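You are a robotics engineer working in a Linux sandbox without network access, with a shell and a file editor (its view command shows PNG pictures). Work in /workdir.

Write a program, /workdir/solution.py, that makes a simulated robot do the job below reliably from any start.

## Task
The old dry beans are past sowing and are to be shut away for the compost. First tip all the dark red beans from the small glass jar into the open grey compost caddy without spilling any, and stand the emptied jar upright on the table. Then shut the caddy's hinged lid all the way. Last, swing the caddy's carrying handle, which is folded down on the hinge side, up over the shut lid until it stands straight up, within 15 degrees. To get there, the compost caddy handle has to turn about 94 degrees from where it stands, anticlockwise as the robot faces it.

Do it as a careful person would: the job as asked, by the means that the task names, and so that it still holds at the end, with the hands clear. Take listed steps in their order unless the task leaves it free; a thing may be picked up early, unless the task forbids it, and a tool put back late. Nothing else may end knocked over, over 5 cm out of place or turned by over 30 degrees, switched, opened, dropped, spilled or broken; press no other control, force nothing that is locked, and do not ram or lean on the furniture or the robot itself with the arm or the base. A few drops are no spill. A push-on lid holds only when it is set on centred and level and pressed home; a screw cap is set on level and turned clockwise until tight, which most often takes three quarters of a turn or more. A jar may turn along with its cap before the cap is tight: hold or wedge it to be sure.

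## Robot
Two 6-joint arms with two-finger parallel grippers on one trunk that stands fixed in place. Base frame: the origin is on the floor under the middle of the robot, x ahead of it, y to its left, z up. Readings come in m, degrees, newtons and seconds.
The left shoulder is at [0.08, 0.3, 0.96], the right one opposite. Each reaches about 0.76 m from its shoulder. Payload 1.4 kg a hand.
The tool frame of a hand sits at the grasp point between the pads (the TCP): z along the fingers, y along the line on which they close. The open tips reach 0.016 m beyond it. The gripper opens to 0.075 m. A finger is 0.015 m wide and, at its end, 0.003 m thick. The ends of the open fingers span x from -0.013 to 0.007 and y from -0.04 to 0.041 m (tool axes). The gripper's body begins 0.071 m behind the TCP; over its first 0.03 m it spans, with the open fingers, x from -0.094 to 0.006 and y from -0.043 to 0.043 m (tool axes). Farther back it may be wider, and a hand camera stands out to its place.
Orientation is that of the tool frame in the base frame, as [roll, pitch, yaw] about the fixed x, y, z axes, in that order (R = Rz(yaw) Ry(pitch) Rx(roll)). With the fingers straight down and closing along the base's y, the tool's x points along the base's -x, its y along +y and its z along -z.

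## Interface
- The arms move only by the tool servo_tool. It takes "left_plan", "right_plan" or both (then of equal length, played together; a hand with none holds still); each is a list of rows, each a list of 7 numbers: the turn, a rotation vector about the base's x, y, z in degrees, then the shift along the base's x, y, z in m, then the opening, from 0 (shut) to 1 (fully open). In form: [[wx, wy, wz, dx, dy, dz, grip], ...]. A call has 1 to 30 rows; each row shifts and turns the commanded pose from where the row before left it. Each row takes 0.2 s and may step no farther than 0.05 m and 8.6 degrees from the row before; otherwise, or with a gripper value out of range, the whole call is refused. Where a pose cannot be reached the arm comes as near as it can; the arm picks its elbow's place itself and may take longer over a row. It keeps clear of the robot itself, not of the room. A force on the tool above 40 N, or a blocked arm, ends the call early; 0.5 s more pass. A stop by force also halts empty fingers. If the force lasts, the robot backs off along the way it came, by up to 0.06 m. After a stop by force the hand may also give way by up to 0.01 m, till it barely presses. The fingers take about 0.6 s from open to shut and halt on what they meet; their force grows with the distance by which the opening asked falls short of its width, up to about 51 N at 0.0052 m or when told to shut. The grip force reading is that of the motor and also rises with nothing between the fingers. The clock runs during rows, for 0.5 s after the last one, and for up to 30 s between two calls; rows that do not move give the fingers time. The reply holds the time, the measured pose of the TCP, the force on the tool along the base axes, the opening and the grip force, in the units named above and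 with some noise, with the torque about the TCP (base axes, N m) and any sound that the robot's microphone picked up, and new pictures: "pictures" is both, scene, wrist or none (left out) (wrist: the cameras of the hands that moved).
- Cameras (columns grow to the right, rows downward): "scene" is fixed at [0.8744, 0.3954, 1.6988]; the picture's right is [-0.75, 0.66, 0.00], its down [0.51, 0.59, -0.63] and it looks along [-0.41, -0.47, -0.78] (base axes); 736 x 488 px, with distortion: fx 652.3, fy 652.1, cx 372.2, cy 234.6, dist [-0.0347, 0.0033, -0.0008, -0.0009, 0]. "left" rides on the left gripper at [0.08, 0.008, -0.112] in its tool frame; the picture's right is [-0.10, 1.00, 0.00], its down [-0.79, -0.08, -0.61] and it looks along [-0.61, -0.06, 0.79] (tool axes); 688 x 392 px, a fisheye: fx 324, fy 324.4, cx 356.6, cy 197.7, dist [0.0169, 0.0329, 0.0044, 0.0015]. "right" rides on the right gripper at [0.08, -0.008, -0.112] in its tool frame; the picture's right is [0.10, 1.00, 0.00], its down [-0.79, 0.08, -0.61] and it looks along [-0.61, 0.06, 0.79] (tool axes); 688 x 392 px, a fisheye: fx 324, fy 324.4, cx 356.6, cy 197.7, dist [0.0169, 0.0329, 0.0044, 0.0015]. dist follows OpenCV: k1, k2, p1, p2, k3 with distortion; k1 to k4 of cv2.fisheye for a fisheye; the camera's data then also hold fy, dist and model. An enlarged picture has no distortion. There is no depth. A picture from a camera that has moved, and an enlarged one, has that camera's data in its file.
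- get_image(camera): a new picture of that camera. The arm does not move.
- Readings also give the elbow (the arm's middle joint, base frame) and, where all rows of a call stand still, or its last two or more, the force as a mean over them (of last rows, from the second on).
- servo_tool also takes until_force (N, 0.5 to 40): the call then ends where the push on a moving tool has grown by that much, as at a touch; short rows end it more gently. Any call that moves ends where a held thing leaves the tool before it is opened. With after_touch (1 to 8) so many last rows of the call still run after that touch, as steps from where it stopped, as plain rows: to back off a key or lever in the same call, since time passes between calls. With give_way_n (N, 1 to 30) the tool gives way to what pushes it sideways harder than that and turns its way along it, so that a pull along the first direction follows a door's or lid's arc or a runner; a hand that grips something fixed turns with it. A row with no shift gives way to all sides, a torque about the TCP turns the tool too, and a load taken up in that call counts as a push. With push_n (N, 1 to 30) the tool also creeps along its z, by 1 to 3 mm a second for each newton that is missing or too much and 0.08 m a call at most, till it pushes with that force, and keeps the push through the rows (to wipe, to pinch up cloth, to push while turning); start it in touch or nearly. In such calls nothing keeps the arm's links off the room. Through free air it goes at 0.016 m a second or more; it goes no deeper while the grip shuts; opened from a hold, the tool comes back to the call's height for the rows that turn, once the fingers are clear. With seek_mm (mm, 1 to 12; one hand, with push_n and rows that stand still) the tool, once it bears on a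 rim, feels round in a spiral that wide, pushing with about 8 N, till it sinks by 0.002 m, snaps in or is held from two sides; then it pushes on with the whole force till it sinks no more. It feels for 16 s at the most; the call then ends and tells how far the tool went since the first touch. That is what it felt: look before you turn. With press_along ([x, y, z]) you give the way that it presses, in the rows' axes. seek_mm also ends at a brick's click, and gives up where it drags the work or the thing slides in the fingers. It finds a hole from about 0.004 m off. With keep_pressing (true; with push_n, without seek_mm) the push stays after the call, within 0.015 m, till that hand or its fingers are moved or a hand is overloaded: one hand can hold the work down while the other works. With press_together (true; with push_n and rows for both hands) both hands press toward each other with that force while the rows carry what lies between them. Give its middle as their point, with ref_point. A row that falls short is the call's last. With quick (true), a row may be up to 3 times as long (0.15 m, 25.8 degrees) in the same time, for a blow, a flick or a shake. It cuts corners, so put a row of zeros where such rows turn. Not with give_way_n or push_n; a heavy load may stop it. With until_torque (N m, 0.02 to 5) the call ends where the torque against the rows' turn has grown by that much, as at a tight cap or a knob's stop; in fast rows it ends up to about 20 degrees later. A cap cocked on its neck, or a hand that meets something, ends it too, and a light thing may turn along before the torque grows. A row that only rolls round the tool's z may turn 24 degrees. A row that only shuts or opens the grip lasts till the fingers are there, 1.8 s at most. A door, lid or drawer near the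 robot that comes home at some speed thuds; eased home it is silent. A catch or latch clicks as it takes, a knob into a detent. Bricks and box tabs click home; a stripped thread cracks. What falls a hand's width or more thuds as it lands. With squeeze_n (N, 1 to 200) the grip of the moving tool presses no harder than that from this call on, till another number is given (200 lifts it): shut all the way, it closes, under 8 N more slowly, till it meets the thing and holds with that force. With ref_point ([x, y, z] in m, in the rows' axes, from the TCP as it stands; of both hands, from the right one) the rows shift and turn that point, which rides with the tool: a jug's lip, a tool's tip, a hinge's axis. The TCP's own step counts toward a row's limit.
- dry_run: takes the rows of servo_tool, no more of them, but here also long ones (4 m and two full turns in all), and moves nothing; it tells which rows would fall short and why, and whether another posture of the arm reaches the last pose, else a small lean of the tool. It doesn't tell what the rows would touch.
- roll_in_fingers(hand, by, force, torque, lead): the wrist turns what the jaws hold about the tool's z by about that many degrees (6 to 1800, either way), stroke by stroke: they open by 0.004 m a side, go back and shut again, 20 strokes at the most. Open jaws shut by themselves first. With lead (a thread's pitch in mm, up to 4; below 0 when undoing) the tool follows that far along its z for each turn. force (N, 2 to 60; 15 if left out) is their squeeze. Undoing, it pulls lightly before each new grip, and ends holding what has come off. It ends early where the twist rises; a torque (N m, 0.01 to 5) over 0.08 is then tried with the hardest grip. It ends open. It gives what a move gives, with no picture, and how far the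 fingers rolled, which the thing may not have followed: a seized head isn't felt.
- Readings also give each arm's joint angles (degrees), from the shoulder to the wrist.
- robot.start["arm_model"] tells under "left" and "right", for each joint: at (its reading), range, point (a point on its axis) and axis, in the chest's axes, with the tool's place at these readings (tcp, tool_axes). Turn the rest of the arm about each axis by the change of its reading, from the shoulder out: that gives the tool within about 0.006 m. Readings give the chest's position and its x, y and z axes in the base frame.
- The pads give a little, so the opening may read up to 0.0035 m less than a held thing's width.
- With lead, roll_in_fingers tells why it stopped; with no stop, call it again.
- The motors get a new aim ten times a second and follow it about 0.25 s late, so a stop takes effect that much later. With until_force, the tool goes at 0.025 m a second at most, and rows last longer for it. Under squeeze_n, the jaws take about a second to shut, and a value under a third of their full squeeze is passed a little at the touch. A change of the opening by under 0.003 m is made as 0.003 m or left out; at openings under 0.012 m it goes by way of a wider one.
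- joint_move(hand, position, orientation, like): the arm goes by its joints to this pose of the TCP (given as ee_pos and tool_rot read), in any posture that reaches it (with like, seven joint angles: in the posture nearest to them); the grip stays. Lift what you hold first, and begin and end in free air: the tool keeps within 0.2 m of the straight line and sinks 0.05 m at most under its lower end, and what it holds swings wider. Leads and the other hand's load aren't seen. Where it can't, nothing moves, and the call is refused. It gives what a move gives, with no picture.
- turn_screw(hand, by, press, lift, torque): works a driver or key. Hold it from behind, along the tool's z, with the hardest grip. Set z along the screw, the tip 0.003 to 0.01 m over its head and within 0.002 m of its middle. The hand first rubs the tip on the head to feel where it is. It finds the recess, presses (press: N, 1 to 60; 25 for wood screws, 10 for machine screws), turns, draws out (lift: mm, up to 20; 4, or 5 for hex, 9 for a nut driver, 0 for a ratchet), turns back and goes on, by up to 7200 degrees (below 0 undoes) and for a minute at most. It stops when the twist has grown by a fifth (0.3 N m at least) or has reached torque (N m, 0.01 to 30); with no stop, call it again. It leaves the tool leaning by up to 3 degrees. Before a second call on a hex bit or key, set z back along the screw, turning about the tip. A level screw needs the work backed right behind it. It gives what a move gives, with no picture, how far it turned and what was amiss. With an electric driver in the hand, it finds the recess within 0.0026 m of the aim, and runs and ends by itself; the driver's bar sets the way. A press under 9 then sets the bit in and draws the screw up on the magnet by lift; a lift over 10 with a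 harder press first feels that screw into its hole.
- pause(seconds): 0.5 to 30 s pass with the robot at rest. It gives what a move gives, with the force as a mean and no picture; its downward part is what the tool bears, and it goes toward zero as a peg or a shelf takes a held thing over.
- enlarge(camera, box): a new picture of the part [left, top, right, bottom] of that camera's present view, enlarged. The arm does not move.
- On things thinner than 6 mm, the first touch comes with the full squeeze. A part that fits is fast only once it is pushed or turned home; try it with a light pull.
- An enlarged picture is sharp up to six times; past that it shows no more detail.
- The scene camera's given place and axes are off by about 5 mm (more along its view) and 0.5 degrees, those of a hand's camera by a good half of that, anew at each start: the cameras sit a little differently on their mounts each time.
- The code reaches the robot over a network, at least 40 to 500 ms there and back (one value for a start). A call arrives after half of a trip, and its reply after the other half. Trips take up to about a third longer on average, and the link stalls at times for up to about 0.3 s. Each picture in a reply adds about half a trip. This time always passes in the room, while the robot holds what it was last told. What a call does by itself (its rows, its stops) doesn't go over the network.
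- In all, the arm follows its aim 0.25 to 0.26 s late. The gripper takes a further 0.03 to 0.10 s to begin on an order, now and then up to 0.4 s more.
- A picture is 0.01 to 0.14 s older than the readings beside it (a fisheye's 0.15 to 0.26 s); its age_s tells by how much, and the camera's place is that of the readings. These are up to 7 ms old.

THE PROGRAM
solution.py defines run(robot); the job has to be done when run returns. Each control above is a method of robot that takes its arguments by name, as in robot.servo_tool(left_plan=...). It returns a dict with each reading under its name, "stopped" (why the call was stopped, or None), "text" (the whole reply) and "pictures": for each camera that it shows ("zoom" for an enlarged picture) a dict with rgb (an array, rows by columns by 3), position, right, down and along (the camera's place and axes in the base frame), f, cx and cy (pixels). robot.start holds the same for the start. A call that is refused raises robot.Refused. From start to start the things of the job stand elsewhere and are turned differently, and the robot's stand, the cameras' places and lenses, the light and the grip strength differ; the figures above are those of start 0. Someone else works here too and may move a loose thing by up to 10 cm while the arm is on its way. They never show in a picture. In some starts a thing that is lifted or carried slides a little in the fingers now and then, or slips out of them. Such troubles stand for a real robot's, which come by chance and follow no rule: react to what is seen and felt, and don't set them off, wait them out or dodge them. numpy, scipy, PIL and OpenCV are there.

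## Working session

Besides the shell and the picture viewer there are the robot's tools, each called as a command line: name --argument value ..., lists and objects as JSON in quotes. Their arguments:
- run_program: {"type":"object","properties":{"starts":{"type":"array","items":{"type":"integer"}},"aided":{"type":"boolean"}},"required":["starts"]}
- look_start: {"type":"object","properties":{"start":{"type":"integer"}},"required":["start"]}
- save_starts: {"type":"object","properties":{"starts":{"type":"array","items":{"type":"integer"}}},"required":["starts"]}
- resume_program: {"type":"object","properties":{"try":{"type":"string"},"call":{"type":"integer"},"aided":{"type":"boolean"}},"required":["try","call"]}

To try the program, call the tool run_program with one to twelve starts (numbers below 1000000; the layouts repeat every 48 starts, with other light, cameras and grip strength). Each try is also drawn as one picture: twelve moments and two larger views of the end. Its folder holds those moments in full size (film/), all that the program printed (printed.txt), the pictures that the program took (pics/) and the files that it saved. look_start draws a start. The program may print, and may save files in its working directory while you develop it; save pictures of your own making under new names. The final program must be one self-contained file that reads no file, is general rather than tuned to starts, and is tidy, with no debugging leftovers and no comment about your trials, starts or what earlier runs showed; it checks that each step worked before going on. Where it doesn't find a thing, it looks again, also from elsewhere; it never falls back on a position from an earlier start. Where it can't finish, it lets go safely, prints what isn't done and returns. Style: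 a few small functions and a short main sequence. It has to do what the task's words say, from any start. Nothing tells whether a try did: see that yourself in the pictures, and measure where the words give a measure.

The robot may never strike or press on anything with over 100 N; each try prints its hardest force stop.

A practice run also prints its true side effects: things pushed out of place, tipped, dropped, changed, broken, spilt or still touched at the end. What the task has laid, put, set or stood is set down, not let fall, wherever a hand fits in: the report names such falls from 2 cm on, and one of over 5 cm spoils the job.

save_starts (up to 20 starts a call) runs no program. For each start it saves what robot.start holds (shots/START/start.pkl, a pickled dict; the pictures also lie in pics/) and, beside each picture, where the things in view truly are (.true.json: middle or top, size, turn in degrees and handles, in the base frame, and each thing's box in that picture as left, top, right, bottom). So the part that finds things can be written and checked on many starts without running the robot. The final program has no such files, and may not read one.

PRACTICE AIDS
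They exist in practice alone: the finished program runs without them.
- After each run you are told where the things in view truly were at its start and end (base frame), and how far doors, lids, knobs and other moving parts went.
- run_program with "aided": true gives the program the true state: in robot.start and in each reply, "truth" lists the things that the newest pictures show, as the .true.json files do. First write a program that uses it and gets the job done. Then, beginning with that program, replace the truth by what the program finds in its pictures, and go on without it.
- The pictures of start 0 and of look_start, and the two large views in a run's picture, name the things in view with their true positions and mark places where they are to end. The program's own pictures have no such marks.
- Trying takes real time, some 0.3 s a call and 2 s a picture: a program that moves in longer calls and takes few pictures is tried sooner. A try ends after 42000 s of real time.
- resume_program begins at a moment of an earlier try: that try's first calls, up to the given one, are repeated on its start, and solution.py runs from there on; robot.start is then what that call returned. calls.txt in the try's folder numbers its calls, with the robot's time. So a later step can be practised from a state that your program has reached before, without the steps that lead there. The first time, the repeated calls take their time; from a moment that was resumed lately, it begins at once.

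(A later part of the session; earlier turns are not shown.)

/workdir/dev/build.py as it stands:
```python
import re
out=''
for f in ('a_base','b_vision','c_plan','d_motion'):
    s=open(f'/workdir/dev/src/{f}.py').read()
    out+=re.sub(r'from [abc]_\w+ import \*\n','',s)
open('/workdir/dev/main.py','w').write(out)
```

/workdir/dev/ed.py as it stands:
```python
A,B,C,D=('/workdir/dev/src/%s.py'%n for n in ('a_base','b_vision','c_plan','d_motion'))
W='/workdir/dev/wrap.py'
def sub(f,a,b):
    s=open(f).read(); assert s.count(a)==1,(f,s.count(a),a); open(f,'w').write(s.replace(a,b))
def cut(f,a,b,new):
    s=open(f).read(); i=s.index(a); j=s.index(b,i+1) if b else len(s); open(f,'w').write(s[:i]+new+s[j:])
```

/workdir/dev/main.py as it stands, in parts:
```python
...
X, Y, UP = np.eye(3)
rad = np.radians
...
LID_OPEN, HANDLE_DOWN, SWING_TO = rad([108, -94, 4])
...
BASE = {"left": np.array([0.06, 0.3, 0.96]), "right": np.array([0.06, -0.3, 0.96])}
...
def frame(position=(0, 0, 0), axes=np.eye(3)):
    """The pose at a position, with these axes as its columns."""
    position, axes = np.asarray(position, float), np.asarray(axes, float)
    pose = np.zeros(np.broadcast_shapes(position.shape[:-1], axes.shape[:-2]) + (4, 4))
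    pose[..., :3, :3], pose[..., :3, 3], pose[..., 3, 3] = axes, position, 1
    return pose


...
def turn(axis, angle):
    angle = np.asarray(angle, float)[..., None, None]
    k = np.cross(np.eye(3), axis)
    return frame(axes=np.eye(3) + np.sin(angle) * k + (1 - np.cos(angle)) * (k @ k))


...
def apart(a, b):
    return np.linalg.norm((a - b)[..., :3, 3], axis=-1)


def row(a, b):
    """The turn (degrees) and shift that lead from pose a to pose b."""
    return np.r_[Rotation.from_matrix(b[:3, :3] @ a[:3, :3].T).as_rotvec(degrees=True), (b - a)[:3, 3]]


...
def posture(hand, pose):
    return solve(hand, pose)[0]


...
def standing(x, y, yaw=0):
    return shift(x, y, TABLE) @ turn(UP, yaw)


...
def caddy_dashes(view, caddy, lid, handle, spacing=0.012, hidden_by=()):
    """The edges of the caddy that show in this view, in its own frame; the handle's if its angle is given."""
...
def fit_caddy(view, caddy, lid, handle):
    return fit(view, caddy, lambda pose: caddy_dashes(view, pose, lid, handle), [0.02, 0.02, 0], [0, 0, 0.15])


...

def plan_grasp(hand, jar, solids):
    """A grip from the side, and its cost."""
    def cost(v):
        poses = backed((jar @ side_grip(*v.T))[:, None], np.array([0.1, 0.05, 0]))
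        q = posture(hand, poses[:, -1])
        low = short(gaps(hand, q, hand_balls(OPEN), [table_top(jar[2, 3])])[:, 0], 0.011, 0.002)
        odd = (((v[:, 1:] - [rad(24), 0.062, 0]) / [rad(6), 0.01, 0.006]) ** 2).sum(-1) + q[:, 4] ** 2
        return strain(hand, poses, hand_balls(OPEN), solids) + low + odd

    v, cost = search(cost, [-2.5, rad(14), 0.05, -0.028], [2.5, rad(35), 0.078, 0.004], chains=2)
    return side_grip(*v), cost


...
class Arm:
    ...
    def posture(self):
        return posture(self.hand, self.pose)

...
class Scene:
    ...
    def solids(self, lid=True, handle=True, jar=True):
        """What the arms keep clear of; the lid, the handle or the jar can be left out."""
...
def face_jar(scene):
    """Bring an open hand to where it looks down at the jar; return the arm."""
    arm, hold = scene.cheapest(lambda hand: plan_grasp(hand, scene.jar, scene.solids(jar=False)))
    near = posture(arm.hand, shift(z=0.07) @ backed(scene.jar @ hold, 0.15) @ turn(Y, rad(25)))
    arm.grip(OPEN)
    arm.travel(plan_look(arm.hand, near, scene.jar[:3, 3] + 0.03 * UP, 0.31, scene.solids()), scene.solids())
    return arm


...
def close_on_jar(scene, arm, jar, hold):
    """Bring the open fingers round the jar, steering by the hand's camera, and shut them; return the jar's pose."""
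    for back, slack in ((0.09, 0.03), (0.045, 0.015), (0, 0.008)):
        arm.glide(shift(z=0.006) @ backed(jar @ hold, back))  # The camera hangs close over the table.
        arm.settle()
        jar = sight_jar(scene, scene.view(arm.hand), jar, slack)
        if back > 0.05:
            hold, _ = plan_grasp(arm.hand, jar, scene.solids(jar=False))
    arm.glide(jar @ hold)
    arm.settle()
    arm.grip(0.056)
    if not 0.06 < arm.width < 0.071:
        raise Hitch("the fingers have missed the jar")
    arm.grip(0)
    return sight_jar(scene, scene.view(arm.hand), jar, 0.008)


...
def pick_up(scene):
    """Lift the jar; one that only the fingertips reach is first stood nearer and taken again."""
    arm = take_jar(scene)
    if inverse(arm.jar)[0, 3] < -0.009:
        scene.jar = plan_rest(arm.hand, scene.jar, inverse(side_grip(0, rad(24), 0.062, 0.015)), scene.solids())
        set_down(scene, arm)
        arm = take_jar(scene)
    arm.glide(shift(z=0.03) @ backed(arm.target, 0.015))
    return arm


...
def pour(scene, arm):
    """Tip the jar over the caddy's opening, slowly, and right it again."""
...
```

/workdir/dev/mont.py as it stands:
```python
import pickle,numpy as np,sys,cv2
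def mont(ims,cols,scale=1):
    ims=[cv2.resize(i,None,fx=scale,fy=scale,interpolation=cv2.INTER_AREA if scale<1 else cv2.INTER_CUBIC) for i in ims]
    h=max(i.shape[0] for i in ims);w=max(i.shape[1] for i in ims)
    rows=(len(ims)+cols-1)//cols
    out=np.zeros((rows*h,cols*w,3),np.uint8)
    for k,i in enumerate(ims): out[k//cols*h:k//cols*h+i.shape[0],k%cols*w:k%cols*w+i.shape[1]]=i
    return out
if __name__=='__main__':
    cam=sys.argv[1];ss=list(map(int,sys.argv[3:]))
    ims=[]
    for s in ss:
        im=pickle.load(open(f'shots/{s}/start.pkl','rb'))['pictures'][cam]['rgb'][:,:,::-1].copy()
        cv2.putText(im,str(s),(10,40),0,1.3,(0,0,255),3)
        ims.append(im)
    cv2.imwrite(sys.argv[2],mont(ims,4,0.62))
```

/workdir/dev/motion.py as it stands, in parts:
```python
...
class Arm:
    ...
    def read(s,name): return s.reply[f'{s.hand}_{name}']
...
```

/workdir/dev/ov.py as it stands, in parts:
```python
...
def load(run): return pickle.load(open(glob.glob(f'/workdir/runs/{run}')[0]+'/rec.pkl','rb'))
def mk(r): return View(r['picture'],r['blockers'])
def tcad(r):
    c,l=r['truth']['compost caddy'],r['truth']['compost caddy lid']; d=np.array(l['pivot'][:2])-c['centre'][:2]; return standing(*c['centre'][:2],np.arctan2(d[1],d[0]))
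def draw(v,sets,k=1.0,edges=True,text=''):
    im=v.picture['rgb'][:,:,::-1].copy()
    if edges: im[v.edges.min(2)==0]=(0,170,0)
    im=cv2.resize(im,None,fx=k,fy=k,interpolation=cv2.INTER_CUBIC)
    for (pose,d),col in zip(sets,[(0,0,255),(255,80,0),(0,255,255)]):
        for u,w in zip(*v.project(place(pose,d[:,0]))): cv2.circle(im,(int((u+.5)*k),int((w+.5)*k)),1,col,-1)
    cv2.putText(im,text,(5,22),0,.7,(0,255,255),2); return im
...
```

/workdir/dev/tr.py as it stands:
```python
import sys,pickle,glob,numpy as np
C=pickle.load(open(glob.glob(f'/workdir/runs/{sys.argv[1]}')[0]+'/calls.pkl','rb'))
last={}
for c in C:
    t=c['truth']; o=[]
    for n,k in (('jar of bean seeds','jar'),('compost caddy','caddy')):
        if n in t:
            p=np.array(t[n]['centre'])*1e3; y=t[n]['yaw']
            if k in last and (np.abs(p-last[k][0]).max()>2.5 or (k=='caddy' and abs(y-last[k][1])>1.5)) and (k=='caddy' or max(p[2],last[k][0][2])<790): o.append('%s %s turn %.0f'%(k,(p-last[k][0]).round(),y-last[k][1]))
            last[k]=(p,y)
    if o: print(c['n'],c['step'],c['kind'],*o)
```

```bash
cd /workdir/dev; python - <<'E'
from ed import *
sub(C,'''def plan_grasp(hand, jar, solids):
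    """A grip from the side, and its cost."""
    def cost(v):''','''def plan_grasp(hand, jar, caddy, solids):
    """A grip from the side, and its cost. A far caddy calls for a flatter one, which reaches farther in the pour."""
    far = np.interp(apart(caddy, standing(*BASE[hand][:2])), [0.62, 0.67], [0, 1])
    best = [rad(24 - 5 * far), 0.062 + 0.01 * far, -0.003 * far]

    def cost(v):''')
sub(C,"(v[:, 1:] - [rad(24), 0.062, 0])","(v[:, 1:] - best)")
s=open(D).read()
s=s.replace("plan_grasp(arm.hand, jar, scene.solids(jar=False))","plan_grasp(arm.hand, jar, scene.caddy, scene.solids(jar=False))").replace("plan_grasp(hand, scene.jar, scene.solids(jar=False))","plan_grasp(hand, scene.jar, scene.caddy, scene.solids(jar=False))").replace("[0, 3] < -0.009:","[0, 3] < -0.01:")
open(D,'w').write(s)
E
python build.py; grep -n plan_grasp main.py; echo "nudge_lid press_lid raise_handle" > skip.txt; OMP_NUM_THREADS=1 python dry.py 1 0 1 11 30 | cut -c1-300
```

```text
631:def plan_grasp(hand, jar, caddy, solids):
1059:    arm, hold = scene.cheapest(lambda hand: plan_grasp(hand, scene.jar, scene.caddy, scene.solids(jar=False)))
1088:            hold, _ = plan_grasp(arm.hand, jar, scene.caddy, scene.solids(jar=False))
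1101:    hold, _ = plan_grasp(arm.hand, jar, scene.caddy, scene.solids(jar=False))
L1 grR0.1/-3 grR0.1/-3 grR0.1/-3 poR3.3/122 rest0 grR0.1/-3 nuL2.5 nuR0.1 prL4.3 prR7.1 swL0.8 swR0.8 |  | empty33 31s
L11 grR2.0/-7 grR3.8/-10 grR3.8/-10 poR3.5/122 rest1 grR3.5/-9 nuL2.3 nuR0.1 prL3.7 prR7.6 swL0.9 swR0.8 | clear:body-19 empty:table-5 | empty33 31s
L30 grR0.1/-3 grR0.1/-3 grR0.1/-3 poR7.2/126 rest0 grR0.1/-3 nuL0.0 nuR0.0 prL4.8 prR10.5 swL1.9 swR3.3 |  | empty33 33s
```

run_program --starts '[289,337,339,347,349,355,362,363,366,368,375,379]' --aided true

```text
start 289: the program ran to its end; ended at 180 s after 79 calls; force stops 0; side effects: none; picture: runs/039_start289/film.png
truly, at the start (base frame, m): jar of bean seeds middle [0.732, -0.159, 0.783], turned 53.0 degrees; compost caddy middle [0.618, 0.129, 0.834], turned -167.0 degrees; patio table top [0.718, 0.173, 0.74], turned -45.0 degrees; compost caddy lid middle [0.648, 0.002, 1.019], turned to 108.0 degrees (shut 0.0, open 108.0); compost caddy handle middle [0.639, 0.038, 0.893], turned to -94.0 degrees (shut -94.0, open 94.0); garden trowel middle [0.647, 0.428, 0.755], turned -37.0 degrees; sponge middle [0.152, 0.456, 0.756]; watering can middle [0.332, 0.601, 0.846], turned 135.0 degrees; leaf stalk middle [0.65, 0.61, 1.02], turned to -0.0 degrees (shut 0.0, open 60.0); elephant ear plant middle [0.778, 0.523, 0.898], turned -45.0 degrees; grey clay pot middle [0.777, 0.524, 0.812], turned -45.0 degrees
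truly, at the end (base frame, m): jar of bean seeds middle [0.729, -0.158, 0.783], turned 58.0 degrees; compost caddy middle [0.618, 0.129, 0.834], turned -167.0 degrees; patio table top [0.718, 0.173, 0.74], turned -45.0 degrees; compost caddy lid middle [0.648, 0.002, 1.019], turned to 108.0 degrees (shut 0.0, open 108.0); compost caddy handle middle [0.639, 0.038, 0.893], turned to -94.0 degrees (shut -94.0, open 94.0); watering can middle [0.332, 0.601, 0.846], turned 135.0 degrees; sponge middle [0.152, 0.456, 0.756]
truly, parts that move: compost caddy lid turns from 0 (shut) to 108 (open) degrees: 108 at the start, 108 to 108 on the way, 108 at the end; compost caddy handle turns from -94 (shut) to 94 (open) degrees: -94 at the start, -94 to -94 on the way, -94 at the end; leaf stalk turns from 0 (shut) to 60 (open) degrees: -0 at the start, -0 to -0 on the way, 0 at the end; leaf stalk turns from 0 (shut) to 60 (open) degrees: -0 at the start, -0 to -0 on the way, -0 at the end; leaf stalk turns from 0 (shut) to 60 (open) degrees: 0 at the start, 0 to 0 on the way, 0 at the end
empty_jar: the right arm stopped in row 4 (right hand): the held thing left the tool; the commanded pose is no

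start 337: the program ran to its end; ended at 144 s after 53 calls; force stops 0; side effects: none; picture: runs/039_start337/film.png
truly, at the start (base frame, m): jar of bean seeds middle [0.732, -0.159, 0.783], turned 53.0 degrees; compost caddy middle [0.618, 0.129, 0.834], turned -167.0 degrees; patio table top [0.718, 0.173, 0.74], turned -45.0 degrees; compost caddy lid middle [0.648, 0.002, 1.019], turned to 108.0 degrees (shut 0.0, open 108.0); compost caddy handle middle [0.639, 0.038, 0.893], turned to -94.0 degrees (shut -94.0, open 94.0); garden trowel middle [0.647, 0.428, 0.755], turned -37.0 degrees; sponge middle [0.152, 0.456, 0.756]; watering can middle [0.332, 0.601, 0.846], turned 135.0 degrees; leaf stalk middle [0.65, 0.61, 1.02], turned to -0.0 degrees (shut 0.0, open 60.0); elephant ear plant middle [0.778, 0.523, 0.898], turned -45.0 degrees; grey clay pot middle [0.777, 0.524, 0.812], turned -45.0 degrees
truly, at the end (base frame, m): jar of bean seeds middle [0.736, -0.157, 0.783], turned 54.0 degrees; compost caddy middle [0.618, 0.129, 0.834], turned -167.0 degrees; patio table top [0.718, 0.173, 0.74], turned -45.0 degrees; compost caddy lid middle [0.648, 0.002, 1.019], turned to 108.0 degrees (shut 0.0, open 108.0); compost caddy handle middle [0.639, 0.038, 0.893], turned to -94.0 degrees (shut -94.0, open 94.0); watering can middle [0.332, 0.601, 0.846], turned 135.0 degrees; sponge middle [0.152, 0.456, 0.756]
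truly, parts that move: compost caddy lid turns from 0 (shut) to 108 (open) degrees: 108 at the start, 108 to 108 on the way, 108 at the end; compost caddy handle turns from -94 (shut) to 94 (open) degrees: -94 at the start, -94 to -94 on the way, -94 at the end; leaf stalk turns from 0 (shut) to 60 (open) degrees: -0 at the start, -0 to -0 on the way, -0 at the end; leaf stalk turns from 0 (shut) to 60 (open) degrees: 0 at the start, 0 to 0 on the way, 0 at the end; leaf stalk turns from 0 (shut) to 60 (open) degrees: -0 at the start, -0 to -0 on the way, -0 at the end

start 339: the program ran to its end; ended at 150 s after 55 calls; force stops 0; side effects: none; picture: runs/039_start339/film.png
truly, at the start (base frame, m): jar of bean seeds middle [0.687, -0.183, 0.783], turned 32.0 degrees; compost caddy middle [0.629, 0.084, 0.834], turned 153.0 degrees; patio table top [0.682, 0.138, 0.74], turned -45.0 degrees; compost caddy lid middle [0.57, -0.033, 1.019], turned to 108.0 degrees (shut 0.0, open 108.0); compost caddy handle middle [0.587, 0.0, 0.893], turned to -94.0 degrees (shut -94.0, open 94.0); garden trowel middle [0.612, 0.393, 0.755], turned -37.0 degrees; watering can middle [0.297, 0.566, 0.846], turned 135.0 degrees; sponge middle [0.117, 0.421, 0.756]; leaf stalk middle [0.615, 0.575, 1.02], turned to -0.0 degrees (shut 0.0, open 60.0); elephant ear plant middle [0.743, 0.488, 0.898], turned -45.0 degrees; grey clay pot middle [0.742, 0.488, 0.812], turned -45.0 degrees
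truly, at the end (base frame, m): jar of bean seeds middle [0.697, -0.182, 0.783], turned 38.0 degrees; compost caddy middle [0.629, 0.084, 0.834], turned 153.0 degrees; patio table top [0.682, 0.138, 0.74], turned -45.0 degrees; compost caddy lid middle [0.57, -0.033, 1.019], turned to 108.0 degrees (shut 0.0, open 108.0); compost caddy handle middle [0.587, 0.0, 0.893], turned to -94.0 degrees (shut -94.0, open 94.0); watering can middle [0.297, 0.566, 0.846], turned 135.0 degrees; sponge middle [0.117, 0.421, 0.756]; leaf stalk middle [0.615, 0.575, 1.02], turned to -0.0 degrees (shut 0.0, open 60.0)
truly, parts that move: compost caddy lid turns from 0 (shut) to 108 (open) degrees: 108 at the start, 108 to 108 on the way, 108 at the end; compost caddy handle turns from -94 (shut) to 94 (open) degrees: -94 at the start, -94 to -94 on the way, -94 at the end; leaf stalk turns from 0 (shut) to 60 (open) degrees: -0 at the start, -0 to -0 on the way, -0 at the end; leaf stalk turns from 0 (shut) to 60 (open) degrees: -0 at the start, -0 to -0 on the way, -0 at the end; leaf stalk turns from 0 (shut) to 60 (open) degrees: -0 at the start, -0 to -0 on the way, -0 at the end; leaf stalk turns from 0 (shut) to 60 (open) degrees: 0 at the start, 0 to 0 on the way, 0 at the end; leaf stalk turns from 0 (shut) to 60 (open) degrees: 0 at the start, 0 to 0 on the way, 0 at the end

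start 347: the program ran to its end; ended at 148 s after 53 calls; force stops 0; side effects: spilled 82 ml or g; spilled 82 ml, and the words allow no drop; something was spilt; picture: runs/039_start347/film.png
truly, at the start (base frame, m): jar of bean seeds middle [0.75, 0.001, 0.783], turned 148.0 degrees; compost caddy middle [0.579, 0.181, 0.834], turned -163.0 degrees; patio table top [0.718, 0.173, 0.74], turned -45.0 degrees; compost caddy lid middle [0.617, 0.056, 1.019], turned to 108.0 degrees (shut 0.0, open 108.0); compost caddy handle middle [0.606, 0.091, 0.893], turned to -94.0 degrees (shut -94.0, open 94.0); garden trowel middle [0.647, 0.428, 0.755], turned -37.0 degrees; sponge middle [0.152, 0.456, 0.756]; watering can middle [0.332, 0.601, 0.846], turned 135.0 degrees; leaf stalk middle [0.65, 0.61, 1.02], turned to -0.0 degrees (shut 0.0, open 60.0); elephant ear plant middle [0.778, 0.523, 0.898], turned -45.0 degrees; grey clay pot middle [0.777, 0.524, 0.812], turned -45.0 degrees
truly, at the end (base frame, m): jar of bean seeds middle [0.755, 0.007, 0.783], turned 153.0 degrees; compost caddy middle [0.579, 0.181, 0.834], turned -163.0 degrees; patio table top [0.718, 0.173, 0.74], turned -45.0 degrees; compost caddy lid middle [0.579, 0.181, 0.94], turned to 2.5 degrees (shut 0.0, open 108.0); compost caddy handle middle [0.606, 0.091, 0.893], turned to -94.0 degrees (shut -94.0, open 94.0); watering can middle [0.332, 0.601, 0.846], turned 135.0 degrees; sponge middle [0.152, 0.456, 0.756]
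truly, parts that move: compost caddy lid turns from 0 (shut) to 108 (open) degrees: 108 at the start, 2.5 to 108 on the way, 2.5 at the end; compost caddy handle turns from -94 (shut) to 94 (open) degrees: -94 at the start, -94 to -94 on the way, -94 at the end; leaf stalk turns from 0 (shut) to 60 (open) degrees: -0 at the start, -0 to -0 on the way, -0 at the end; leaf stalk turns from 0 (shut) to 60 (open) degrees: 0 at the start, 0 to 0 on the way, 0 at the end; leaf stalk turns from 0 (shut) to 60 (open) degrees: -0 at the start, -0 to -0 on the way, -0 at the end

start 349: the program ran to its end; ended at 163 s after 57 calls; force stops 0; side effects: none; picture: runs/039_start349/film.png
truly, at the start (base frame, m): jar of bean seeds middle [0.432, -0.3, 0.783], turned -50.0 degrees; compost caddy middle [0.562, 0.171, 0.834], turned 161.0 degrees; patio table top [0.68, 0.015, 0.74], turned -90.0 degrees; compost caddy lid middle [0.52, 0.048, 1.019], turned to 108.0 degrees (shut 0.0, open 108.0); compost caddy handle middle [0.531, 0.083, 0.893], turned to -94.0 degrees (shut -94.0, open 94.0); green mixing tub middle [0.51, -0.55, 0.776], turned -90.0 degrees; soil scoop middle [0.68, -0.32, 0.761], turned -80.0 degrees; sponge middle [0.48, 0.615, 0.756]; monstera plant label middle [0.77, -0.34, 0.741], turned -86.0 degrees; garden trowel middle [0.811, 0.245, 0.755], turned -82.0 degrees; money tree plant label middle [0.805, -0.34, 0.741], turned -91.0 degrees
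truly, at the end (base frame, m): jar of bean seeds middle [0.44, -0.302, 0.783], turned -55.0 degrees; compost caddy middle [0.562, 0.171, 0.834], turned 161.0 degrees; patio table top [0.68, 0.015, 0.74], turned -90.0 degrees; compost caddy lid middle [0.52, 0.048, 1.019], turned to 108.0 degrees (shut 0.0, open 108.0); compost caddy handle middle [0.531, 0.083, 0.893], turned to -94.0 degrees (shut -94.0, open 94.0)
truly, parts that move: compost caddy lid turns from 0 (shut) to 108 (open) degrees: 108 at the start, 108 to 108 on the way, 108 at the end; compost caddy handle turns from -94 (shut) to 94 (open) degrees: -94 at the start, -94 to -94 on the way, -94 at the end; leaf stalk turns from 0 (shut) to 60 (open) degrees: -0 at the start, -0 to -0 on the way, -0 at the end; leaf stalk turns from 0 (shut) to 60 (open) degrees: 0 at the start, 0 to 0 on the way, 0 at the end; leaf stalk turns from 0 (shut) to 60 (open) degrees: -0 at the start, -0 to -0 on the way, 0 at the end

start 355: the program ran to its end; ended at 155 s after 51 calls; force stops 0; side effects: none; picture: runs/039_start355/film.png
truly, at the start (base frame, m): jar of bean seeds middle [0.607, -0.199, 0.783], turned -134.0 degrees; compost caddy middle [0.604, 0.084, 0.834], turned 106.0 degrees; patio table top [0.83, -0.035, 0.74], turned -90.0 degrees; compost caddy lid middle [0.479, 0.047, 1.019], turned to 108.0 degrees (shut 0.0, open 108.0); compost caddy handle middle [0.514, 0.058, 0.893], turned to -94.0 degrees (shut -94.0, open 94.0); sponge middle [0.63, 0.565, 0.756]; green mixing tub middle [0.66, -0.6, 0.776], turned -90.0 degrees
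truly, at the end (base frame, m): jar of bean seeds middle [0.613, -0.198, 0.783], turned -130.0 degrees; compost caddy middle [0.604, 0.084, 0.834], turned 106.0 degrees; patio table top [0.83, -0.035, 0.74], turned -90.0 degrees; compost caddy lid middle [0.479, 0.047, 1.019], turned to 108.0 degrees (shut 0.0, open 108.0); compost caddy handle middle [0.514, 0.058, 0.893], turned to -94.0 degrees (shut -94.0, open 94.0)
truly, parts that move: compost caddy lid turns from 0 (shut) to 108 (open) degrees: 108 at the start, 108 to 108 on the way, 108 at the end; compost caddy handle turns from -94 (shut) to 94 (open) degrees: -94 at the start, -94 to -94 on the way, -94 at the end

start 362: the program ran to its end; ended at 162 s after 53 calls; force stops 0; side effects: none; picture: runs/039_start362/film.png
truly, at the start (base frame, m): jar of bean seeds middle [0.597, -0.179, 0.783], turned 57.0 degrees; compost caddy middle [0.613, 0.094, 0.834], turned 67.0 degrees; patio table top [0.83, -0.035, 0.74], turned -90.0 degrees; compost caddy lid middle [0.493, 0.145, 1.019], turned to 108.0 degrees (shut 0.0, open 108.0); compost caddy handle middle [0.527, 0.131, 0.893], turned to -94.0 degrees (shut -94.0, open 94.0); sponge middle [0.63, 0.565, 0.756]; green mixing tub middle [0.66, -0.6, 0.776], turned -90.0 degrees
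truly, at the end (base frame, m): jar of bean seeds middle [0.599, -0.182, 0.783], turned 58.0 degrees; compost caddy middle [0.613, 0.094, 0.834], turned 67.0 degrees; patio table top [0.83, -0.035, 0.74], turned -90.0 degrees; compost caddy lid middle [0.493, 0.145, 1.019], turned to 108.0 degrees (shut 0.0, open 108.0); compost caddy handle middle [0.527, 0.131, 0.893], turned to -94.0 degrees (shut -94.0, open 94.0)
truly, parts that move: compost caddy lid turns from 0 (shut) to 108 (open) degrees: 108 at the start, 108 to 108 on the way, 108 at the end; compost caddy handle turns from -94 (shut) to 94 (open) degrees: -94 at the start, -94 to -94 on the way, -94 at the end

start 363: the program ran to its end; ended at 162 s after 54 calls; force stops 0; side effects: none; picture: runs/039_start363/film.png
truly, at the start (base frame, m): jar of bean seeds middle [0.704, -0.107, 0.783], turned -9.0 degrees; compost caddy middle [0.617, 0.137, 0.834], turned 69.0 degrees; patio table top [0.83, 0.065, 0.74], turned -90.0 degrees; compost caddy lid middle [0.496, 0.184, 1.019], turned to 108.0 degrees (shut 0.0, open 108.0); compost caddy handle middle [0.53, 0.171, 0.893], turned to -94.0 degrees (shut -94.0, open 94.0); green mixing tub middle [0.66, -0.5, 0.776], turned -90.0 degrees
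truly, at the end (base frame, m): jar of bean seeds middle [0.712, -0.103, 0.783], turned -9.0 degrees; compost caddy middle [0.617, 0.137, 0.834], turned 69.0 degrees; compost caddy lid middle [0.496, 0.184, 1.019], turned to 108.0 degrees (shut 0.0, open 108.0); compost caddy handle middle [0.53, 0.171, 0.893], turned to -94.0 degrees (shut -94.0, open 94.0)
truly, parts that move: compost caddy lid turns from 0 (shut) to 108 (open) degrees: 108 at the start, 108 to 108 on the way, 108 at the end; compost caddy handle turns from -94 (shut) to 94 (open) degrees: -94 at the start, -94 to -94 on the way, -94 at the end; leaf stalk turns from 0 (shut) to 60 (open) degrees: -0 at the start, -0 to -0 on the way, -0 at the end

start 366: the program ran to its end; ended at 151 s after 51 calls; force stops 0; side effects: none; picture: runs/039_start366/film.png
truly, at the start (base frame, m): jar of bean seeds middle [0.691, -0.211, 0.783], turned -98.0 degrees; compost caddy middle [0.586, 0.103, 0.834], turned 135.0 degrees; patio table top [0.682, 0.138, 0.74], turned -45.0 degrees; compost caddy lid middle [0.494, 0.01, 1.019], turned to 108.0 degrees (shut 0.0, open 108.0); compost caddy handle middle [0.52, 0.037, 0.893], turned to -94.0 degrees (shut -94.0, open 94.0); garden trowel middle [0.612, 0.393, 0.755], turned -37.0 degrees; watering can middle [0.297, 0.566, 0.846], turned 135.0 degrees; leaf stalk middle [0.615, 0.575, 1.02], turned to -0.0 degrees (shut 0.0, open 60.0); elephant ear plant middle [0.743, 0.488, 0.898], turned -45.0 degrees; grey clay pot middle [0.742, 0.488, 0.812], turned -45.0 degrees
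truly, at the end (base frame, m): jar of bean seeds middle [0.692, -0.213, 0.783], turned -98.0 degrees; compost caddy middle [0.586, 0.103, 0.834], turned 135.0 degrees; patio table top [0.682, 0.138, 0.74], turned -45.0 degrees; compost caddy lid middle [0.494, 0.01, 1.019], turned to 108.0 degrees (shut 0.0, open 108.0); compost caddy handle middle [0.52, 0.037, 0.893], turned to -94.0 degrees (shut -94.0, open 94.0); watering can middle [0.297, 0.566, 0.846], turned 135.0 degrees; leaf stalk middle [0.615, 0.575, 1.02], turned to -0.0 degrees (shut 0.0, open 60.0)
truly, parts that move: compost caddy lid turns from 0 (shut) to 108 (open) degrees: 108 at the start, 108 to 108 on the way, 108 at the end; compost caddy handle turns from -94 (shut) to 94 (open) degrees: -94 at the start, -94 to -94 on the way, -94 at the end; leaf stalk turns from 0 (shut) to 60 (open) degrees: -0 at the start, -0 to -0 on the way, -0 at the end; leaf stalk turns from 0 (shut) to 60 (open) degrees: -0 at the start, -0 to -0 on the way, -0 at the end; leaf stalk turns from 0 (shut) to 60 (open) degrees: 0 at the start, 0 to 0 on the way, 0 at the end; leaf stalk turns from 0 (shut) to 60 (open) degrees: -0 at the start, -0 to -0 on the way, -0 at the end

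start 368: the program ran to its end; ended at 153 s after 55 calls; force stops 0; side effects: none; picture: runs/039_start368/film.png
truly, at the start (base frame, m): jar of bean seeds middle [0.657, -0.105, 0.783], turned 100.0 degrees; compost caddy middle [0.612, 0.125, 0.834], turned 45.0 degrees; patio table top [0.83, 0.065, 0.74], turned -90.0 degrees; compost caddy lid middle [0.522, 0.217, 1.02], turned to 107.0 degrees (shut 0.0, open 108.0); compost caddy handle middle [0.546, 0.192, 0.893], turned to -94.0 degrees (shut -94.0, open 94.0); green mixing tub middle [0.66, -0.5, 0.776], turned -90.0 degrees
truly, at the end (base frame, m): jar of bean seeds middle [0.658, -0.104, 0.783], turned 103.0 degrees; compost caddy middle [0.612, 0.125, 0.834], turned 45.0 degrees; patio table top [0.83, 0.065, 0.74], turned -90.0 degrees; compost caddy lid middle [0.521, 0.218, 1.019], turned to 108.0 degrees (shut 0.0, open 108.0); compost caddy handle middle [0.546, 0.192, 0.893], turned to -94.0 degrees (shut -94.0, open 94.0)
truly, parts that move: compost caddy lid turns from 0 (shut) to 108 (open) degrees: 107 at the start, 107 to 108 on the way, 108 at the end; compost caddy handle turns from -94 (shut) to 94 (open) degrees: -94 at the start, -94 to -94 on the way, -94 at the end; leaf stalk turns from 0 (shut) to 60 (open) degrees: -0 at the start, -0 to -0 on the way, -0 at the end

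start 375: the program ran to its end; ended at 150 s after 52 calls; force stops 0; side effects: none; picture: runs/039_start375/film.png
truly, at the start (base frame, m): jar of bean seeds middle [0.764, -0.212, 0.783], turned -4.0 degrees; compost caddy middle [0.648, 0.093, 0.834], turned -28.0 degrees; compost caddy lid middle [0.709, 0.208, 1.019], turned to 108.0 degrees (shut 0.0, open 108.0); compost caddy handle middle [0.692, 0.176, 0.893], turned to -94.0 degrees (shut -94.0, open 94.0); garden trowel middle [0.647, 0.428, 0.755], turned -37.0 degrees; sponge middle [0.152, 0.456, 0.756]; watering can middle [0.332, 0.601, 0.846], turned 135.0 degrees; leaf stalk middle [0.65, 0.61, 1.02], turned to -0.0 degrees (shut 0.0, open 60.0); elephant ear plant middle [0.778, 0.523, 0.898], turned -45.0 degrees; grey clay pot middle [0.777, 0.524, 0.812], turned -45.0 degrees
truly, at the end (base frame, m): jar of bean seeds middle [0.772, -0.213, 0.783], turned -13.0 degrees; compost caddy middle [0.648, 0.093, 0.834], turned -28.0 degrees; compost caddy lid middle [0.709, 0.208, 1.019], turned to 108.0 degrees (shut 0.0, open 108.0); compost caddy handle middle [0.692, 0.176, 0.893], turned to -94.0 degrees (shut -94.0, open 94.0); watering can middle [0.332, 0.601, 0.846], turned 135.0 degrees; sponge middle [0.152, 0.456, 0.756]
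truly, parts that move: compost caddy lid turns from 0 (shut) to 108 (open) degrees: 108 at the start, 108 to 108 on the way, 108 at the end; compost caddy handle turns from -94 (shut) to 94 (open) degrees: -94 at the start, -94 to -94 on the way, -94 at the end; leaf stalk turns from 0 (shut) to 60 (open) degrees: -0 at the start, -0 to -0 on the way, -0 at the end

start 379: the program ran to its end; ended at 148 s after 55 calls; force stops 0; side effects: none; picture: runs/039_start379/film.png
truly, at the start (base frame, m): jar of bean seeds middle [0.742, -0.209, 0.783], turned 70.0 degrees; compost caddy middle [0.653, 0.04, 0.834], turned 66.0 degrees; patio table top [0.88, 0.015, 0.74], turned -90.0 degrees; compost caddy lid middle [0.534, 0.093, 1.019], turned to 108.0 degrees (shut 0.0, open 108.0); compost caddy handle middle [0.568, 0.078, 0.893], turned to -94.0 degrees (shut -94.0, open 94.0); green mixing tub middle [0.71, -0.55, 0.776], turned -90.0 degrees; sponge middle [0.68, 0.615, 0.756]
truly, at the end (base frame, m): jar of bean seeds middle [0.744, -0.207, 0.783], turned 69.0 degrees; compost caddy middle [0.653, 0.04, 0.834], turned 66.0 degrees; patio table top [0.88, 0.015, 0.74], turned -90.0 degrees; compost caddy lid middle [0.534, 0.093, 1.019], turned to 108.0 degrees (shut 0.0, open 108.0); compost caddy handle middle [0.568, 0.078, 0.893], turned to -94.0 degrees (shut -94.0, open 94.0)
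truly, parts that move: compost caddy lid turns from 0 (shut) to 108 (open) degrees: 108 at the start, 108 to 108 on the way, 108 at the end; compost caddy handle turns from -94 (shut) to 94 (open) degrees: -94 at the start, -94 to -94 on the way, -94 at the end
```

```bash
cd /workdir/dev; python sm.py 039 | cut -c1-200; sed -n '/held: pitch/,/== set_down/p' ../runs/039_start347/log.txt | cut -c1-170; python - <<'E'
from ov import *
np.set_printoptions(precision=0)
d='/workdir/runs/039_start347'; C=pickle.load(open(d+'/calls.pkl','rb'))
for c in C[20:42]:
    if c['kind']!='servo_tool': print(c['n'],c['kind']); continue
    o=c['o']; h='right'; P=frame(o[h+'_ee_pos'],Rotation.from_euler('xyz',o[h+'_tool_rot'],degrees=True).as_matrix()); j=c['truth']['jar of bean seeds']
    print(c['n'],o['time_s'],len(c['kw'][h+'_plan']),P[:3,3]*1e3,'q',np.degrees(posture(h,P)),'tilt',j.get('tilt'),'lid',c['truth']['compost caddy lid']['now'],[l for l in o['text'].split('\n') if 'heard' in l])
E
```

```text
## 289 (L1) jar0.87 cad1.04 held0.83 pitch ['19', '19', '22'] empty ['0.55'] rest ['[0 1] -0'] beans ['0'] pour ['5.2'] settle max 23 handle []
    HITCH empty_jar the right arm stopped in row 4 (right hand): the held thing left the tool; the commanded pose is now the measured one
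## 337 (L1) jar0.99 cad1.05 held0.85 pitch ['20', '21', '21'] empty ['0.53'] rest ['[0 0] -0'] beans ['0'] pour ['4.8'] settle max 7 handle []
## 339 (L3) jar0.85 cad0.99 held0.72 pitch ['12', '12', '15'] empty ['0.54'] rest ['[0 0] -0'] beans ['0'] pour ['4.1'] settle max 7 handle []
    moved: 48 empty_jar jar [ 5 2 -2] turn 0
## 347 (L11) jar0.92 cad0.63 held1.12 pitch ['15', '14', '18'] empty ['0.57'] rest ['[0 0] 0'] beans ['0'] pour ['3.0'] settle max 13 handle []
    moved: 23 empty_jar jar [-6 -2 5] turn 0
## 349 (L13) jar1.01 cad0.85 held0.82 pitch ['17', '20', '26'] empty ['0.57'] rest ['[0 0] 0'] beans ['0'] pour ['1.0'] settle max 16 handle []
    moved: 47 empty_jar jar [ 2 -4 0] turn 0
## 355 (L19) jar1.03 cad1.11 held0.85 pitch ['15', '16', '14'] empty ['0.72'] rest ['[0 0] -0'] beans ['0'] pour ['2.8'] settle max 13 handle []
## 362 (L26) jar1.00 cad1.06 held0.93 pitch ['19', '18', '19'] empty ['0.74'] rest ['[0 0] -0'] beans ['0'] pour ['2.4'] settle max 9 handle []
    moved: 44 empty_jar jar [4 1 0] turn 1
## 363 (L27) jar0.99 cad1.13 held0.92 pitch ['15', '16', '14'] empty ['0.71'] rest ['[0 0] -0'] beans ['0'] pour ['4.8'] settle max 9 handle []
## 366 (L30) jar0.95 cad1.05 held0.86 pitch ['18', '19', '18'] empty ['0.57'] rest ['[0 0] -0'] beans ['0'] pour ['5.3'] settle max 7 handle []
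    moved: 42 empty_jar jar [4 0 1] turn 0
## 368 (L32) jar0.98 cad0.76 held0.88 pitch ['16', '15', '16'] empty ['0.66'] rest ['[0 0] 0'] beans ['0'] pour ['4.0'] settle max 31 handle []
    moved: 48 empty_jar jar [0 4 0] turn 2
## 375 (L39) jar0.90 cad0.88 held0.83 pitch ['13', '15', '14'] empty ['0.58'] rest ['[0 0] 0'] beans ['0'] pour ['3.1'] settle max 12 handle []
    moved: 16 empty_jar jar [ 4 -1 0] turn -8; 20 empty_jar jar [ 0 -4 0] turn -1
## 379 (L43) jar0.97 cad1.00 held1.04 pitch ['18', '16', '15'] empty ['0.69'] rest ['[0 0] -0'] beans ['0'] pour ['3.2'] settle max 20 handle []
 52.9 held: pitch 15 h 79 d -9 1.21
 52.9 plan_pour 3.0 to 122 side [65. 63. 54. 50. 52.] gap 42
 52.9 route right gap 48 table 34 1.1s
 81.5    settle [-1 -3  2] -> [-1 -3  2] 0 [0. 0. 0. 0. 0. 0.]
 81.5    held jar err [-1 -4  4] tilt 65 65 w 0.0662
 81.5 update 30 ['caddy'] missing ['caddy'] caddy [   9   -8    0 -180] jar None scores [0.29, 0.34, 0.29, 0.33, 0.29, 0.28, 0.29]
 81.5    held jar err [-1 -5  3] tilt 65 65 w 0.0662
 81.5 held: pitch 14 h 78 d -11 1.13
 81.5 sight_caddy 31 turn [ 0. -0. -2.] 0.63
 81.5    lined_up [-13  10   1] err [  -4    2    1 -180]
 90.8    settle [-1 -3  2] -> [-1 -3  2] 0 [0. 0. 0. 0. 0. 0.]
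 96.0    settle [ 0 -3  4] -> [ 0 -3  4] 0 [0. 0. 0. 0. 0. 0.]
104.8    settle [ 1 -2 13] -> [ 1 -2 13] 0 [0. 0. 0. 0. 0. 0.]
112.5 plan_rest [0 0] 0
112.5 route right gap 53 table 35 0.5s
120.5    held jar err [-2 -3  3] tilt 0 7 w 0.0659
120.5 held: pitch 18 h 78 d -11 1.12
120.5 == set_down call 40
21 45.7 3 [742.   1. 821.] q [24. 84. 32. -9. -0. -0.] tilt 0 lid 108.0 []
22 get_image
23 49.4 14 [737.  -1. 829.] q [24. 80. 37. -9. -0.  0.] tilt 2 lid 108.0 []
24 50.4 2 [737.  -1. 831.] q [24. 80. 37. -9. -0.  0.] tilt 2 lid 108.0 []
25 51.3 2 [738.   0. 847.] q [24. 78. 37. -9. -0.  0.] tilt 1 lid 108.0 []
26 52.9 5 [725.  -6. 882.] q [ 24.  69.  49. -11.  -0.   0.] tilt 1 lid 108.0 []
27 get_image
28 77.7 16 [ 668.   19. 1042.] q [ 27.  47.  55.   5.  12. -39.] tilt 34 lid 86.5 []
29 81.5 16 [ 572.  120. 1043.] q [ 37.  45.  53.  23.  23. -83.] tilt 65 lid 2.6 []
30 get_image
31 get_image
32 90.8 13 [ 584.  148. 1030.] q [ 40.  49.  53.  17.  17. -99.] tilt 83 lid 2.6 []
33 96.0 23 [ 576.  153. 1036.] q [  46.   51.   49.   22.   -6. -113.] tilt 102 lid 2.6 []
34 100.4 19 [ 570.  154. 1044.] q [  50.   53.   46.   21.  -22. -114.] tilt 112 lid 2.6 []
35 104.8 19 [ 559.  144. 1070.] q [  53.   54.   45.   18.  -38. -115.] tilt 120 lid 2.5 []
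36 106.5 6 [ 559.  144. 1070.] q [  53.   54.   45.   18.  -38. -115.] tilt 120 lid 2.5 []
37 112.5 27 [ 564.  129. 1035.] q [ 38.  45.  54.  23.  23. -84.] tilt 65 lid 2.5 []
38 116.9 16 [ 664.   31. 1059.] q [ 28.  46.  55.   4.  13. -40.] tilt 38 lid 2.5 []
39 120.5 15 [721.  -6. 882.] q [ 24.  67.  56. -18.   0.  -0.] tilt 7 lid 2.5 []
40 get_image
41 122.3 5 [739.   2. 845.] q [24. 79. 36. -8.  0. -0.] tilt 4 lid 2.5 []
42 123.3 2 [739.   2. 843.] q [24. 80. 35. -8.  0. -0.] tilt 4 lid 2.5 []
```

View /workdir/runs/039_start347/film.png

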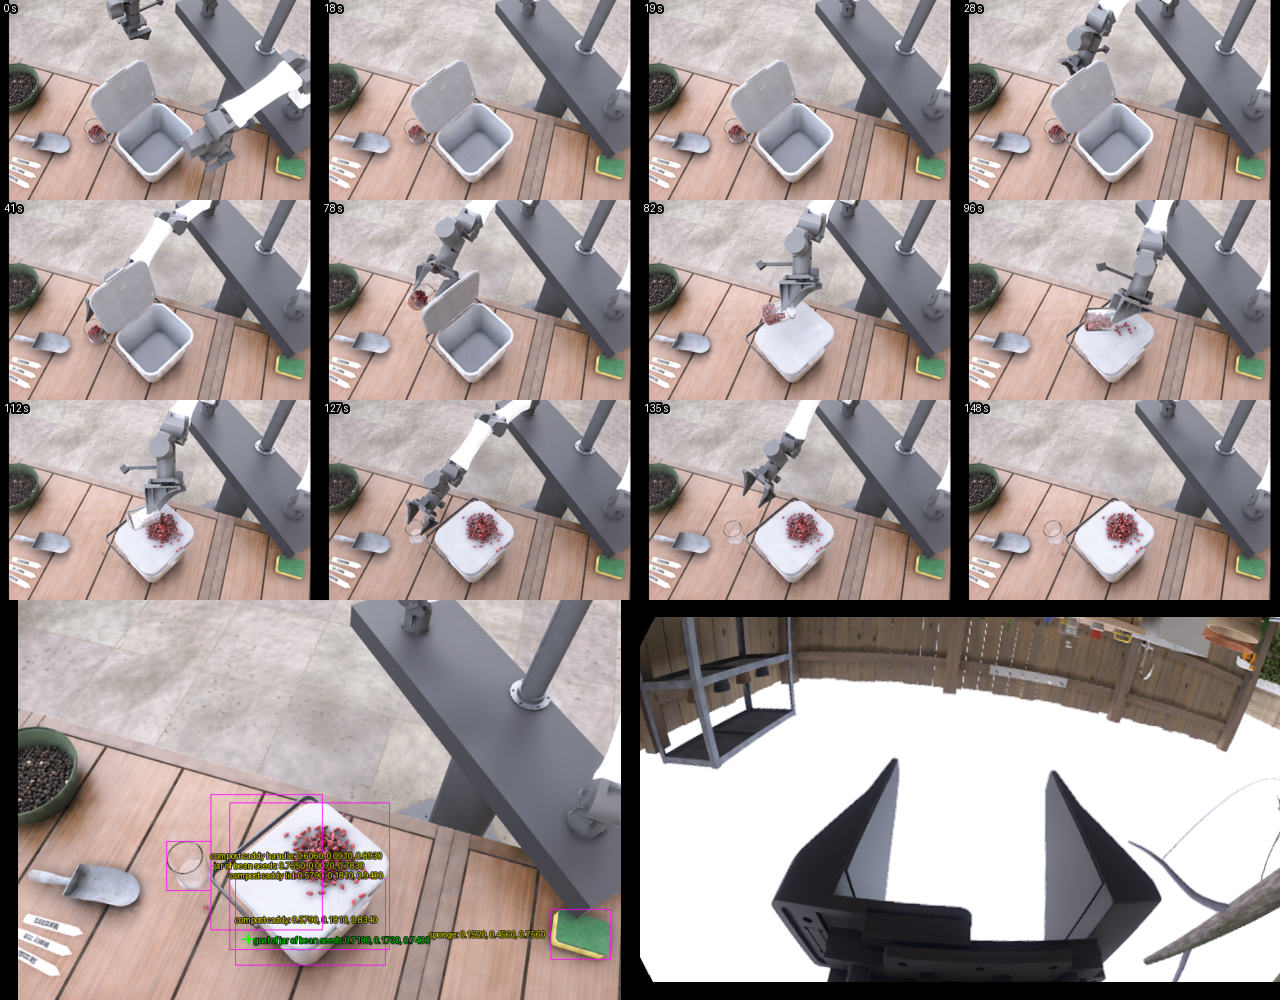

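```bash
cd /workdir/dev; head -22 ../runs/039_start347/log.txt | cut -c1-200; cat ov.py; grep -h "^ *0.0 update" ../runs/03[0-9]_*/log.txt | awk '{print $NF, $0}' | grep -c .; grep -E "update.*caddy \[ *-?[0-9]+ +-?[0-9]+ +-?[0-9]+ +-?[0-9]{2,3}\]" ../runs/0[23][0-9]_*/log.txt | cut -c1-200 | head -20
```

```text
  0.0 == clear_view call 0
  0.0 update None ['caddy', 'jar'] missing [] caddy [   9   -9    0 -179] jar [ 9 -4  0] scores [0.51, 0.52, 0.52, 0.51, 0.25, 0.45, 0.9]
  0.0 route left gap -42 table 131 2.1s
 12.9 route right gap 68 table 129 1.7s
 19.1 == empty_jar call 4
 19.1 update 5 ['caddy', 'jar'] missing [] caddy [  9  -8   0 180] jar [ 9 -3  0] scores [0.48, 0.89]
 19.1 plan_grasp left 77.3
 19.1 plan_grasp right 6.9
 21.4 grip right 0.075 -> 0.0751
 21.4 route right gap 68 table 164 0.6s
 27.9 update 8 ['caddy', 'jar'] missing [] caddy [   9   -8    0 -180] jar [ 9 -3  0] scores [0.46, 0.89]
 27.9 sight_jar 9 moved [-7  9 -1] err [ 3  5 -1] inhand [-68  17 211] 0.92
 27.9 plan_grasp right 5.4
 27.9 route right gap 59 table 31 1.6s
 36.4    settle [ 0 -2  6] -> [ 0 -1  0] 1 [ 0.1  0.7 -0.3 -0.1  0.   0. ]
 36.4 sight_jar 13 moved [-8  0  3] err [-5  5  2] inhand [  9   3 104] 1.19
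 36.4 plan_grasp right 2.4
 38.7    settle [0 0 1] -> [0 0 1] 0 [ 0.1  0.7 -0.3 -0.1  0.   0. ]
 38.7 sight_jar 15 moved [ 0 -2 -1] err [-5  3  2] inhand [18 -1 60] 1.15
 40.8    settle [1 0 2] -> [1 0 2] 0 [ 0.1  0.7 -0.3 -0.1  0.   0. ]
 40.8 sight_jar 17 moved [ 4  0 -2] err [-4  2  0] inhand [24 -1 19] 1.15
 43.0    settle [1 1 4] -> [0 1 3] 1 [ 0.1  0.8 -0.2  0.   0.   0. ]
import sys,pickle,glob; sys.path.insert(0,'/workdir/dev')
from main import *
from mont import mont
np.set_printoptions(precision=1,suppress=True,linewidth=200)
def load(run): return pickle.load(open(glob.glob(f'/workdir/runs/{run}')[0]+'/rec.pkl','rb'))
def mk(r): return View(r['picture'],r['blockers'])
def tcad(r):
    c,l=r['truth']['compost caddy'],r['truth']['compost caddy lid']; d=np.array(l['pivot'][:2])-c['centre'][:2]; return standing(*c['centre'][:2],np.arctan2(d[1],d[0]))
def draw(v,sets,k=1.0,edges=True,text=''):
    im=v.picture['rgb'][:,:,::-1].copy()
    if edges: im[v.edges.min(2)==0]=(0,170,0)
    im=cv2.resize(im,None,fx=k,fy=k,interpolation=cv2.INTER_CUBIC)
    for (pose,d),col in zip(sets,[(0,0,255),(255,80,0),(0,255,255)]):
        for u,w in zip(*v.project(place(pose,d[:,0]))): cv2.circle(im,(int((u+.5)*k),int((w+.5)*k)),1,col,-1)
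    cv2.putText(im,text,(5,22),0,.7,(0,255,255),2); return im
if __name__=='__main__':
    ims=[]
    for run in sys.argv[1:]:
      for r in load(run):
        if r['step']=='raise_handle' and r['camera']!='scene' and r['fits']:
            v=mk(r); g,f,sc=r['fits'][0]; t=tcad(r)
            ims.append(draw(v,[(f,caddy_dashes(v,f,0,r['handle'],.005)),(t,caddy_dashes(v,t,0,rad(r['truth']['compost caddy handle']['now']),.01))],.95,text='%s %d %.2f'%(run,r['n'],sc)))
    cv2.imwrite('v.png',mont(ims[:12],3))
78
../runs/020_start0/log.txt:208.1 update [0, 0] caddy [ 11   0   0 180] jar [2 1 5] scores [0.45, 0.47, 0.44, 0.46, 0.44, 0.4, 0.4]
../runs/020_start0/log.txt:221.7 update [0, 0] caddy [  9  -3   0 179] jar [2 1 5] scores [0.47]
../runs/020_start25/log.txt:303.3 update [1, 0] caddy [ -4  -2   0 178] jar [-28 -14  -2] scores [0.37, 0.41, 0.37, 0.42, 0.38, 0.37, 0.37]
../runs/020_start25/log.txt:314.9 update [0, 0] caddy [  0  -8   0 179] jar [-28 -14  -2] scores [0.47]
../runs/024_start22/log.txt:362.8 update 186 ['caddy'] missing [] caddy [  7 -15   0 179] jar [35  1 15] scores [0.37, 0.39, 0.45, 0.44, 0.4, 0.38, 0.35]
../runs/024_start22/log.txt:377.6 update 192 ['caddy'] missing [] caddy [   6  -15    0 -180] jar [35  1 15] scores [0.47]
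../runs/024_start25/log.txt:220.7 update 121 ['caddy'] missing [] caddy [  -8   -6    0 -179] jar [-15  -8  -2] scores [0.16, 0.41, 0.41, 0.41, 0.42, 0.25, 0.39]
../runs/024_start25/log.txt:234.4 update 128 ['caddy'] missing [] caddy [  -2  -11    0 -178] jar [-15  -8  -2] scores [0.5]
../runs/024_start43/log.txt:246.8 update 99 ['caddy'] missing [] caddy [   3   -8    0 -180] jar [ 9  0 11] scores [0.37, 0.41, 0.4, 0.36, 0.37, 0.39, 0.39]
../runs/024_start43/log.txt:254.9 update 103 ['caddy'] missing [] caddy [   4   -8    0 -180] jar [ 9  0 11] scores [0.43, 0.43, 0.41, 0.3, 0.34, 0.42, 0.26]
../runs/024_start43/log.txt:261.8 update 106 ['caddy'] missing [] caddy [   3   -8    0 -180] jar [ 9  0 11] scores [0.37, 0.37, 0.34, 0.35, 0.34, 0.24, 0.24]
../runs/024_start43/log.txt:283.2 update 113 ['caddy'] missing [] caddy [  4  -8   0 180] jar [ 9  0 11] scores [0.38, 0.38, 0.35, 0.38, 0.39, 0.35, 0.25]
../runs/024_start43/log.txt:283.2 update 115 ['caddy'] missing [] caddy [  4  -9   0 180] jar [ 9  0 11] scores [0.55]
../runs/024_start43/log.txt:302.8 update 120 ['caddy'] missing [] caddy [   4   -9    0 -179] jar [ 9  0 11] scores [0.51]
../runs/024_start43/log.txt:333.9 update 133 ['caddy'] missing ['caddy'] caddy [ -4 -13   0 176] jar [ 9  0 11] scores [0.35, 0.36, 0.35, 0.35, 0.35, 0.28, 0.29]
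../runs/024_start43/log.txt:345.6 update 140 ['caddy'] missing [] caddy [  4 -10   0 179] jar [ 9  0 11] scores [0.47]
../runs/024_start43/log.txt:360.0 update 146 ['caddy'] missing [] caddy [  4  -7   0 179] jar [ 9  0 11] scores [0.47]
../runs/039_start347/log.txt:  0.0 update None ['caddy', 'jar'] missing [] caddy [   9   -9    0 -179] jar [ 9 -4  0] scores [0.51, 0.52, 0.52, 0.51, 0.25, 0.45, 0.9]
../runs/039_start347/log.txt: 19.1 update 5 ['caddy', 'jar'] missing [] caddy [  9  -8   0 180] jar [ 9 -3  0] scores [0.48, 0.89]
../runs/039_start347/log.txt: 27.9 update 8 ['caddy', 'jar'] missing [] caddy [   9   -8    0 -180] jar [ 9 -3  0] scores [0.46, 0.89]
```

```bash
cd /workdir/dev; python - <<'E'
from ov import *
R=load('039_start347'); ims=[]
for r in R[:2]:
    v=mk(r); t=tcad(r)
    (a,sa),(b,sb)=(fit_caddy(v,p,LID_OPEN,HANDLE_DOWN) for p in (t,t@turn(UP,np.pi)))
    print(sa,sb,row(t,a)[2:]*[1,1e3,1e3,1e3])
    im=draw(v,[(a,caddy_dashes(v,a,LID_OPEN,HANDLE_DOWN)),(b,caddy_dashes(v,b,LID_OPEN,HANDLE_DOWN))],1.6)
    ims.append(im[150:760,250:950])
cv2.imwrite('v.png',np.hstack(ims))
E
ls /workdir/shots | wc -l; ls /workdir/shots/3 /workdir/shots/3/pics 2>/dev/null; ls ../runs/*/rec.pkl | wc -l
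```

```text
0.5027318030021862 0.5142817258474957 [ 0.2  9.9 -5.7  0. ]
0.5300241330468343 0.47477524501171225 [ 0.  10.1 -6.4  0. ]
60
/workdir/shots/3:
pics
start.pkl

/workdir/shots/3/pics:
000_left.json
000_left.png
000_left.true.json
000_right.json
000_right.png
000_right.true.json
000_scene.json
000_scene.png
000_scene.true.json
146
```

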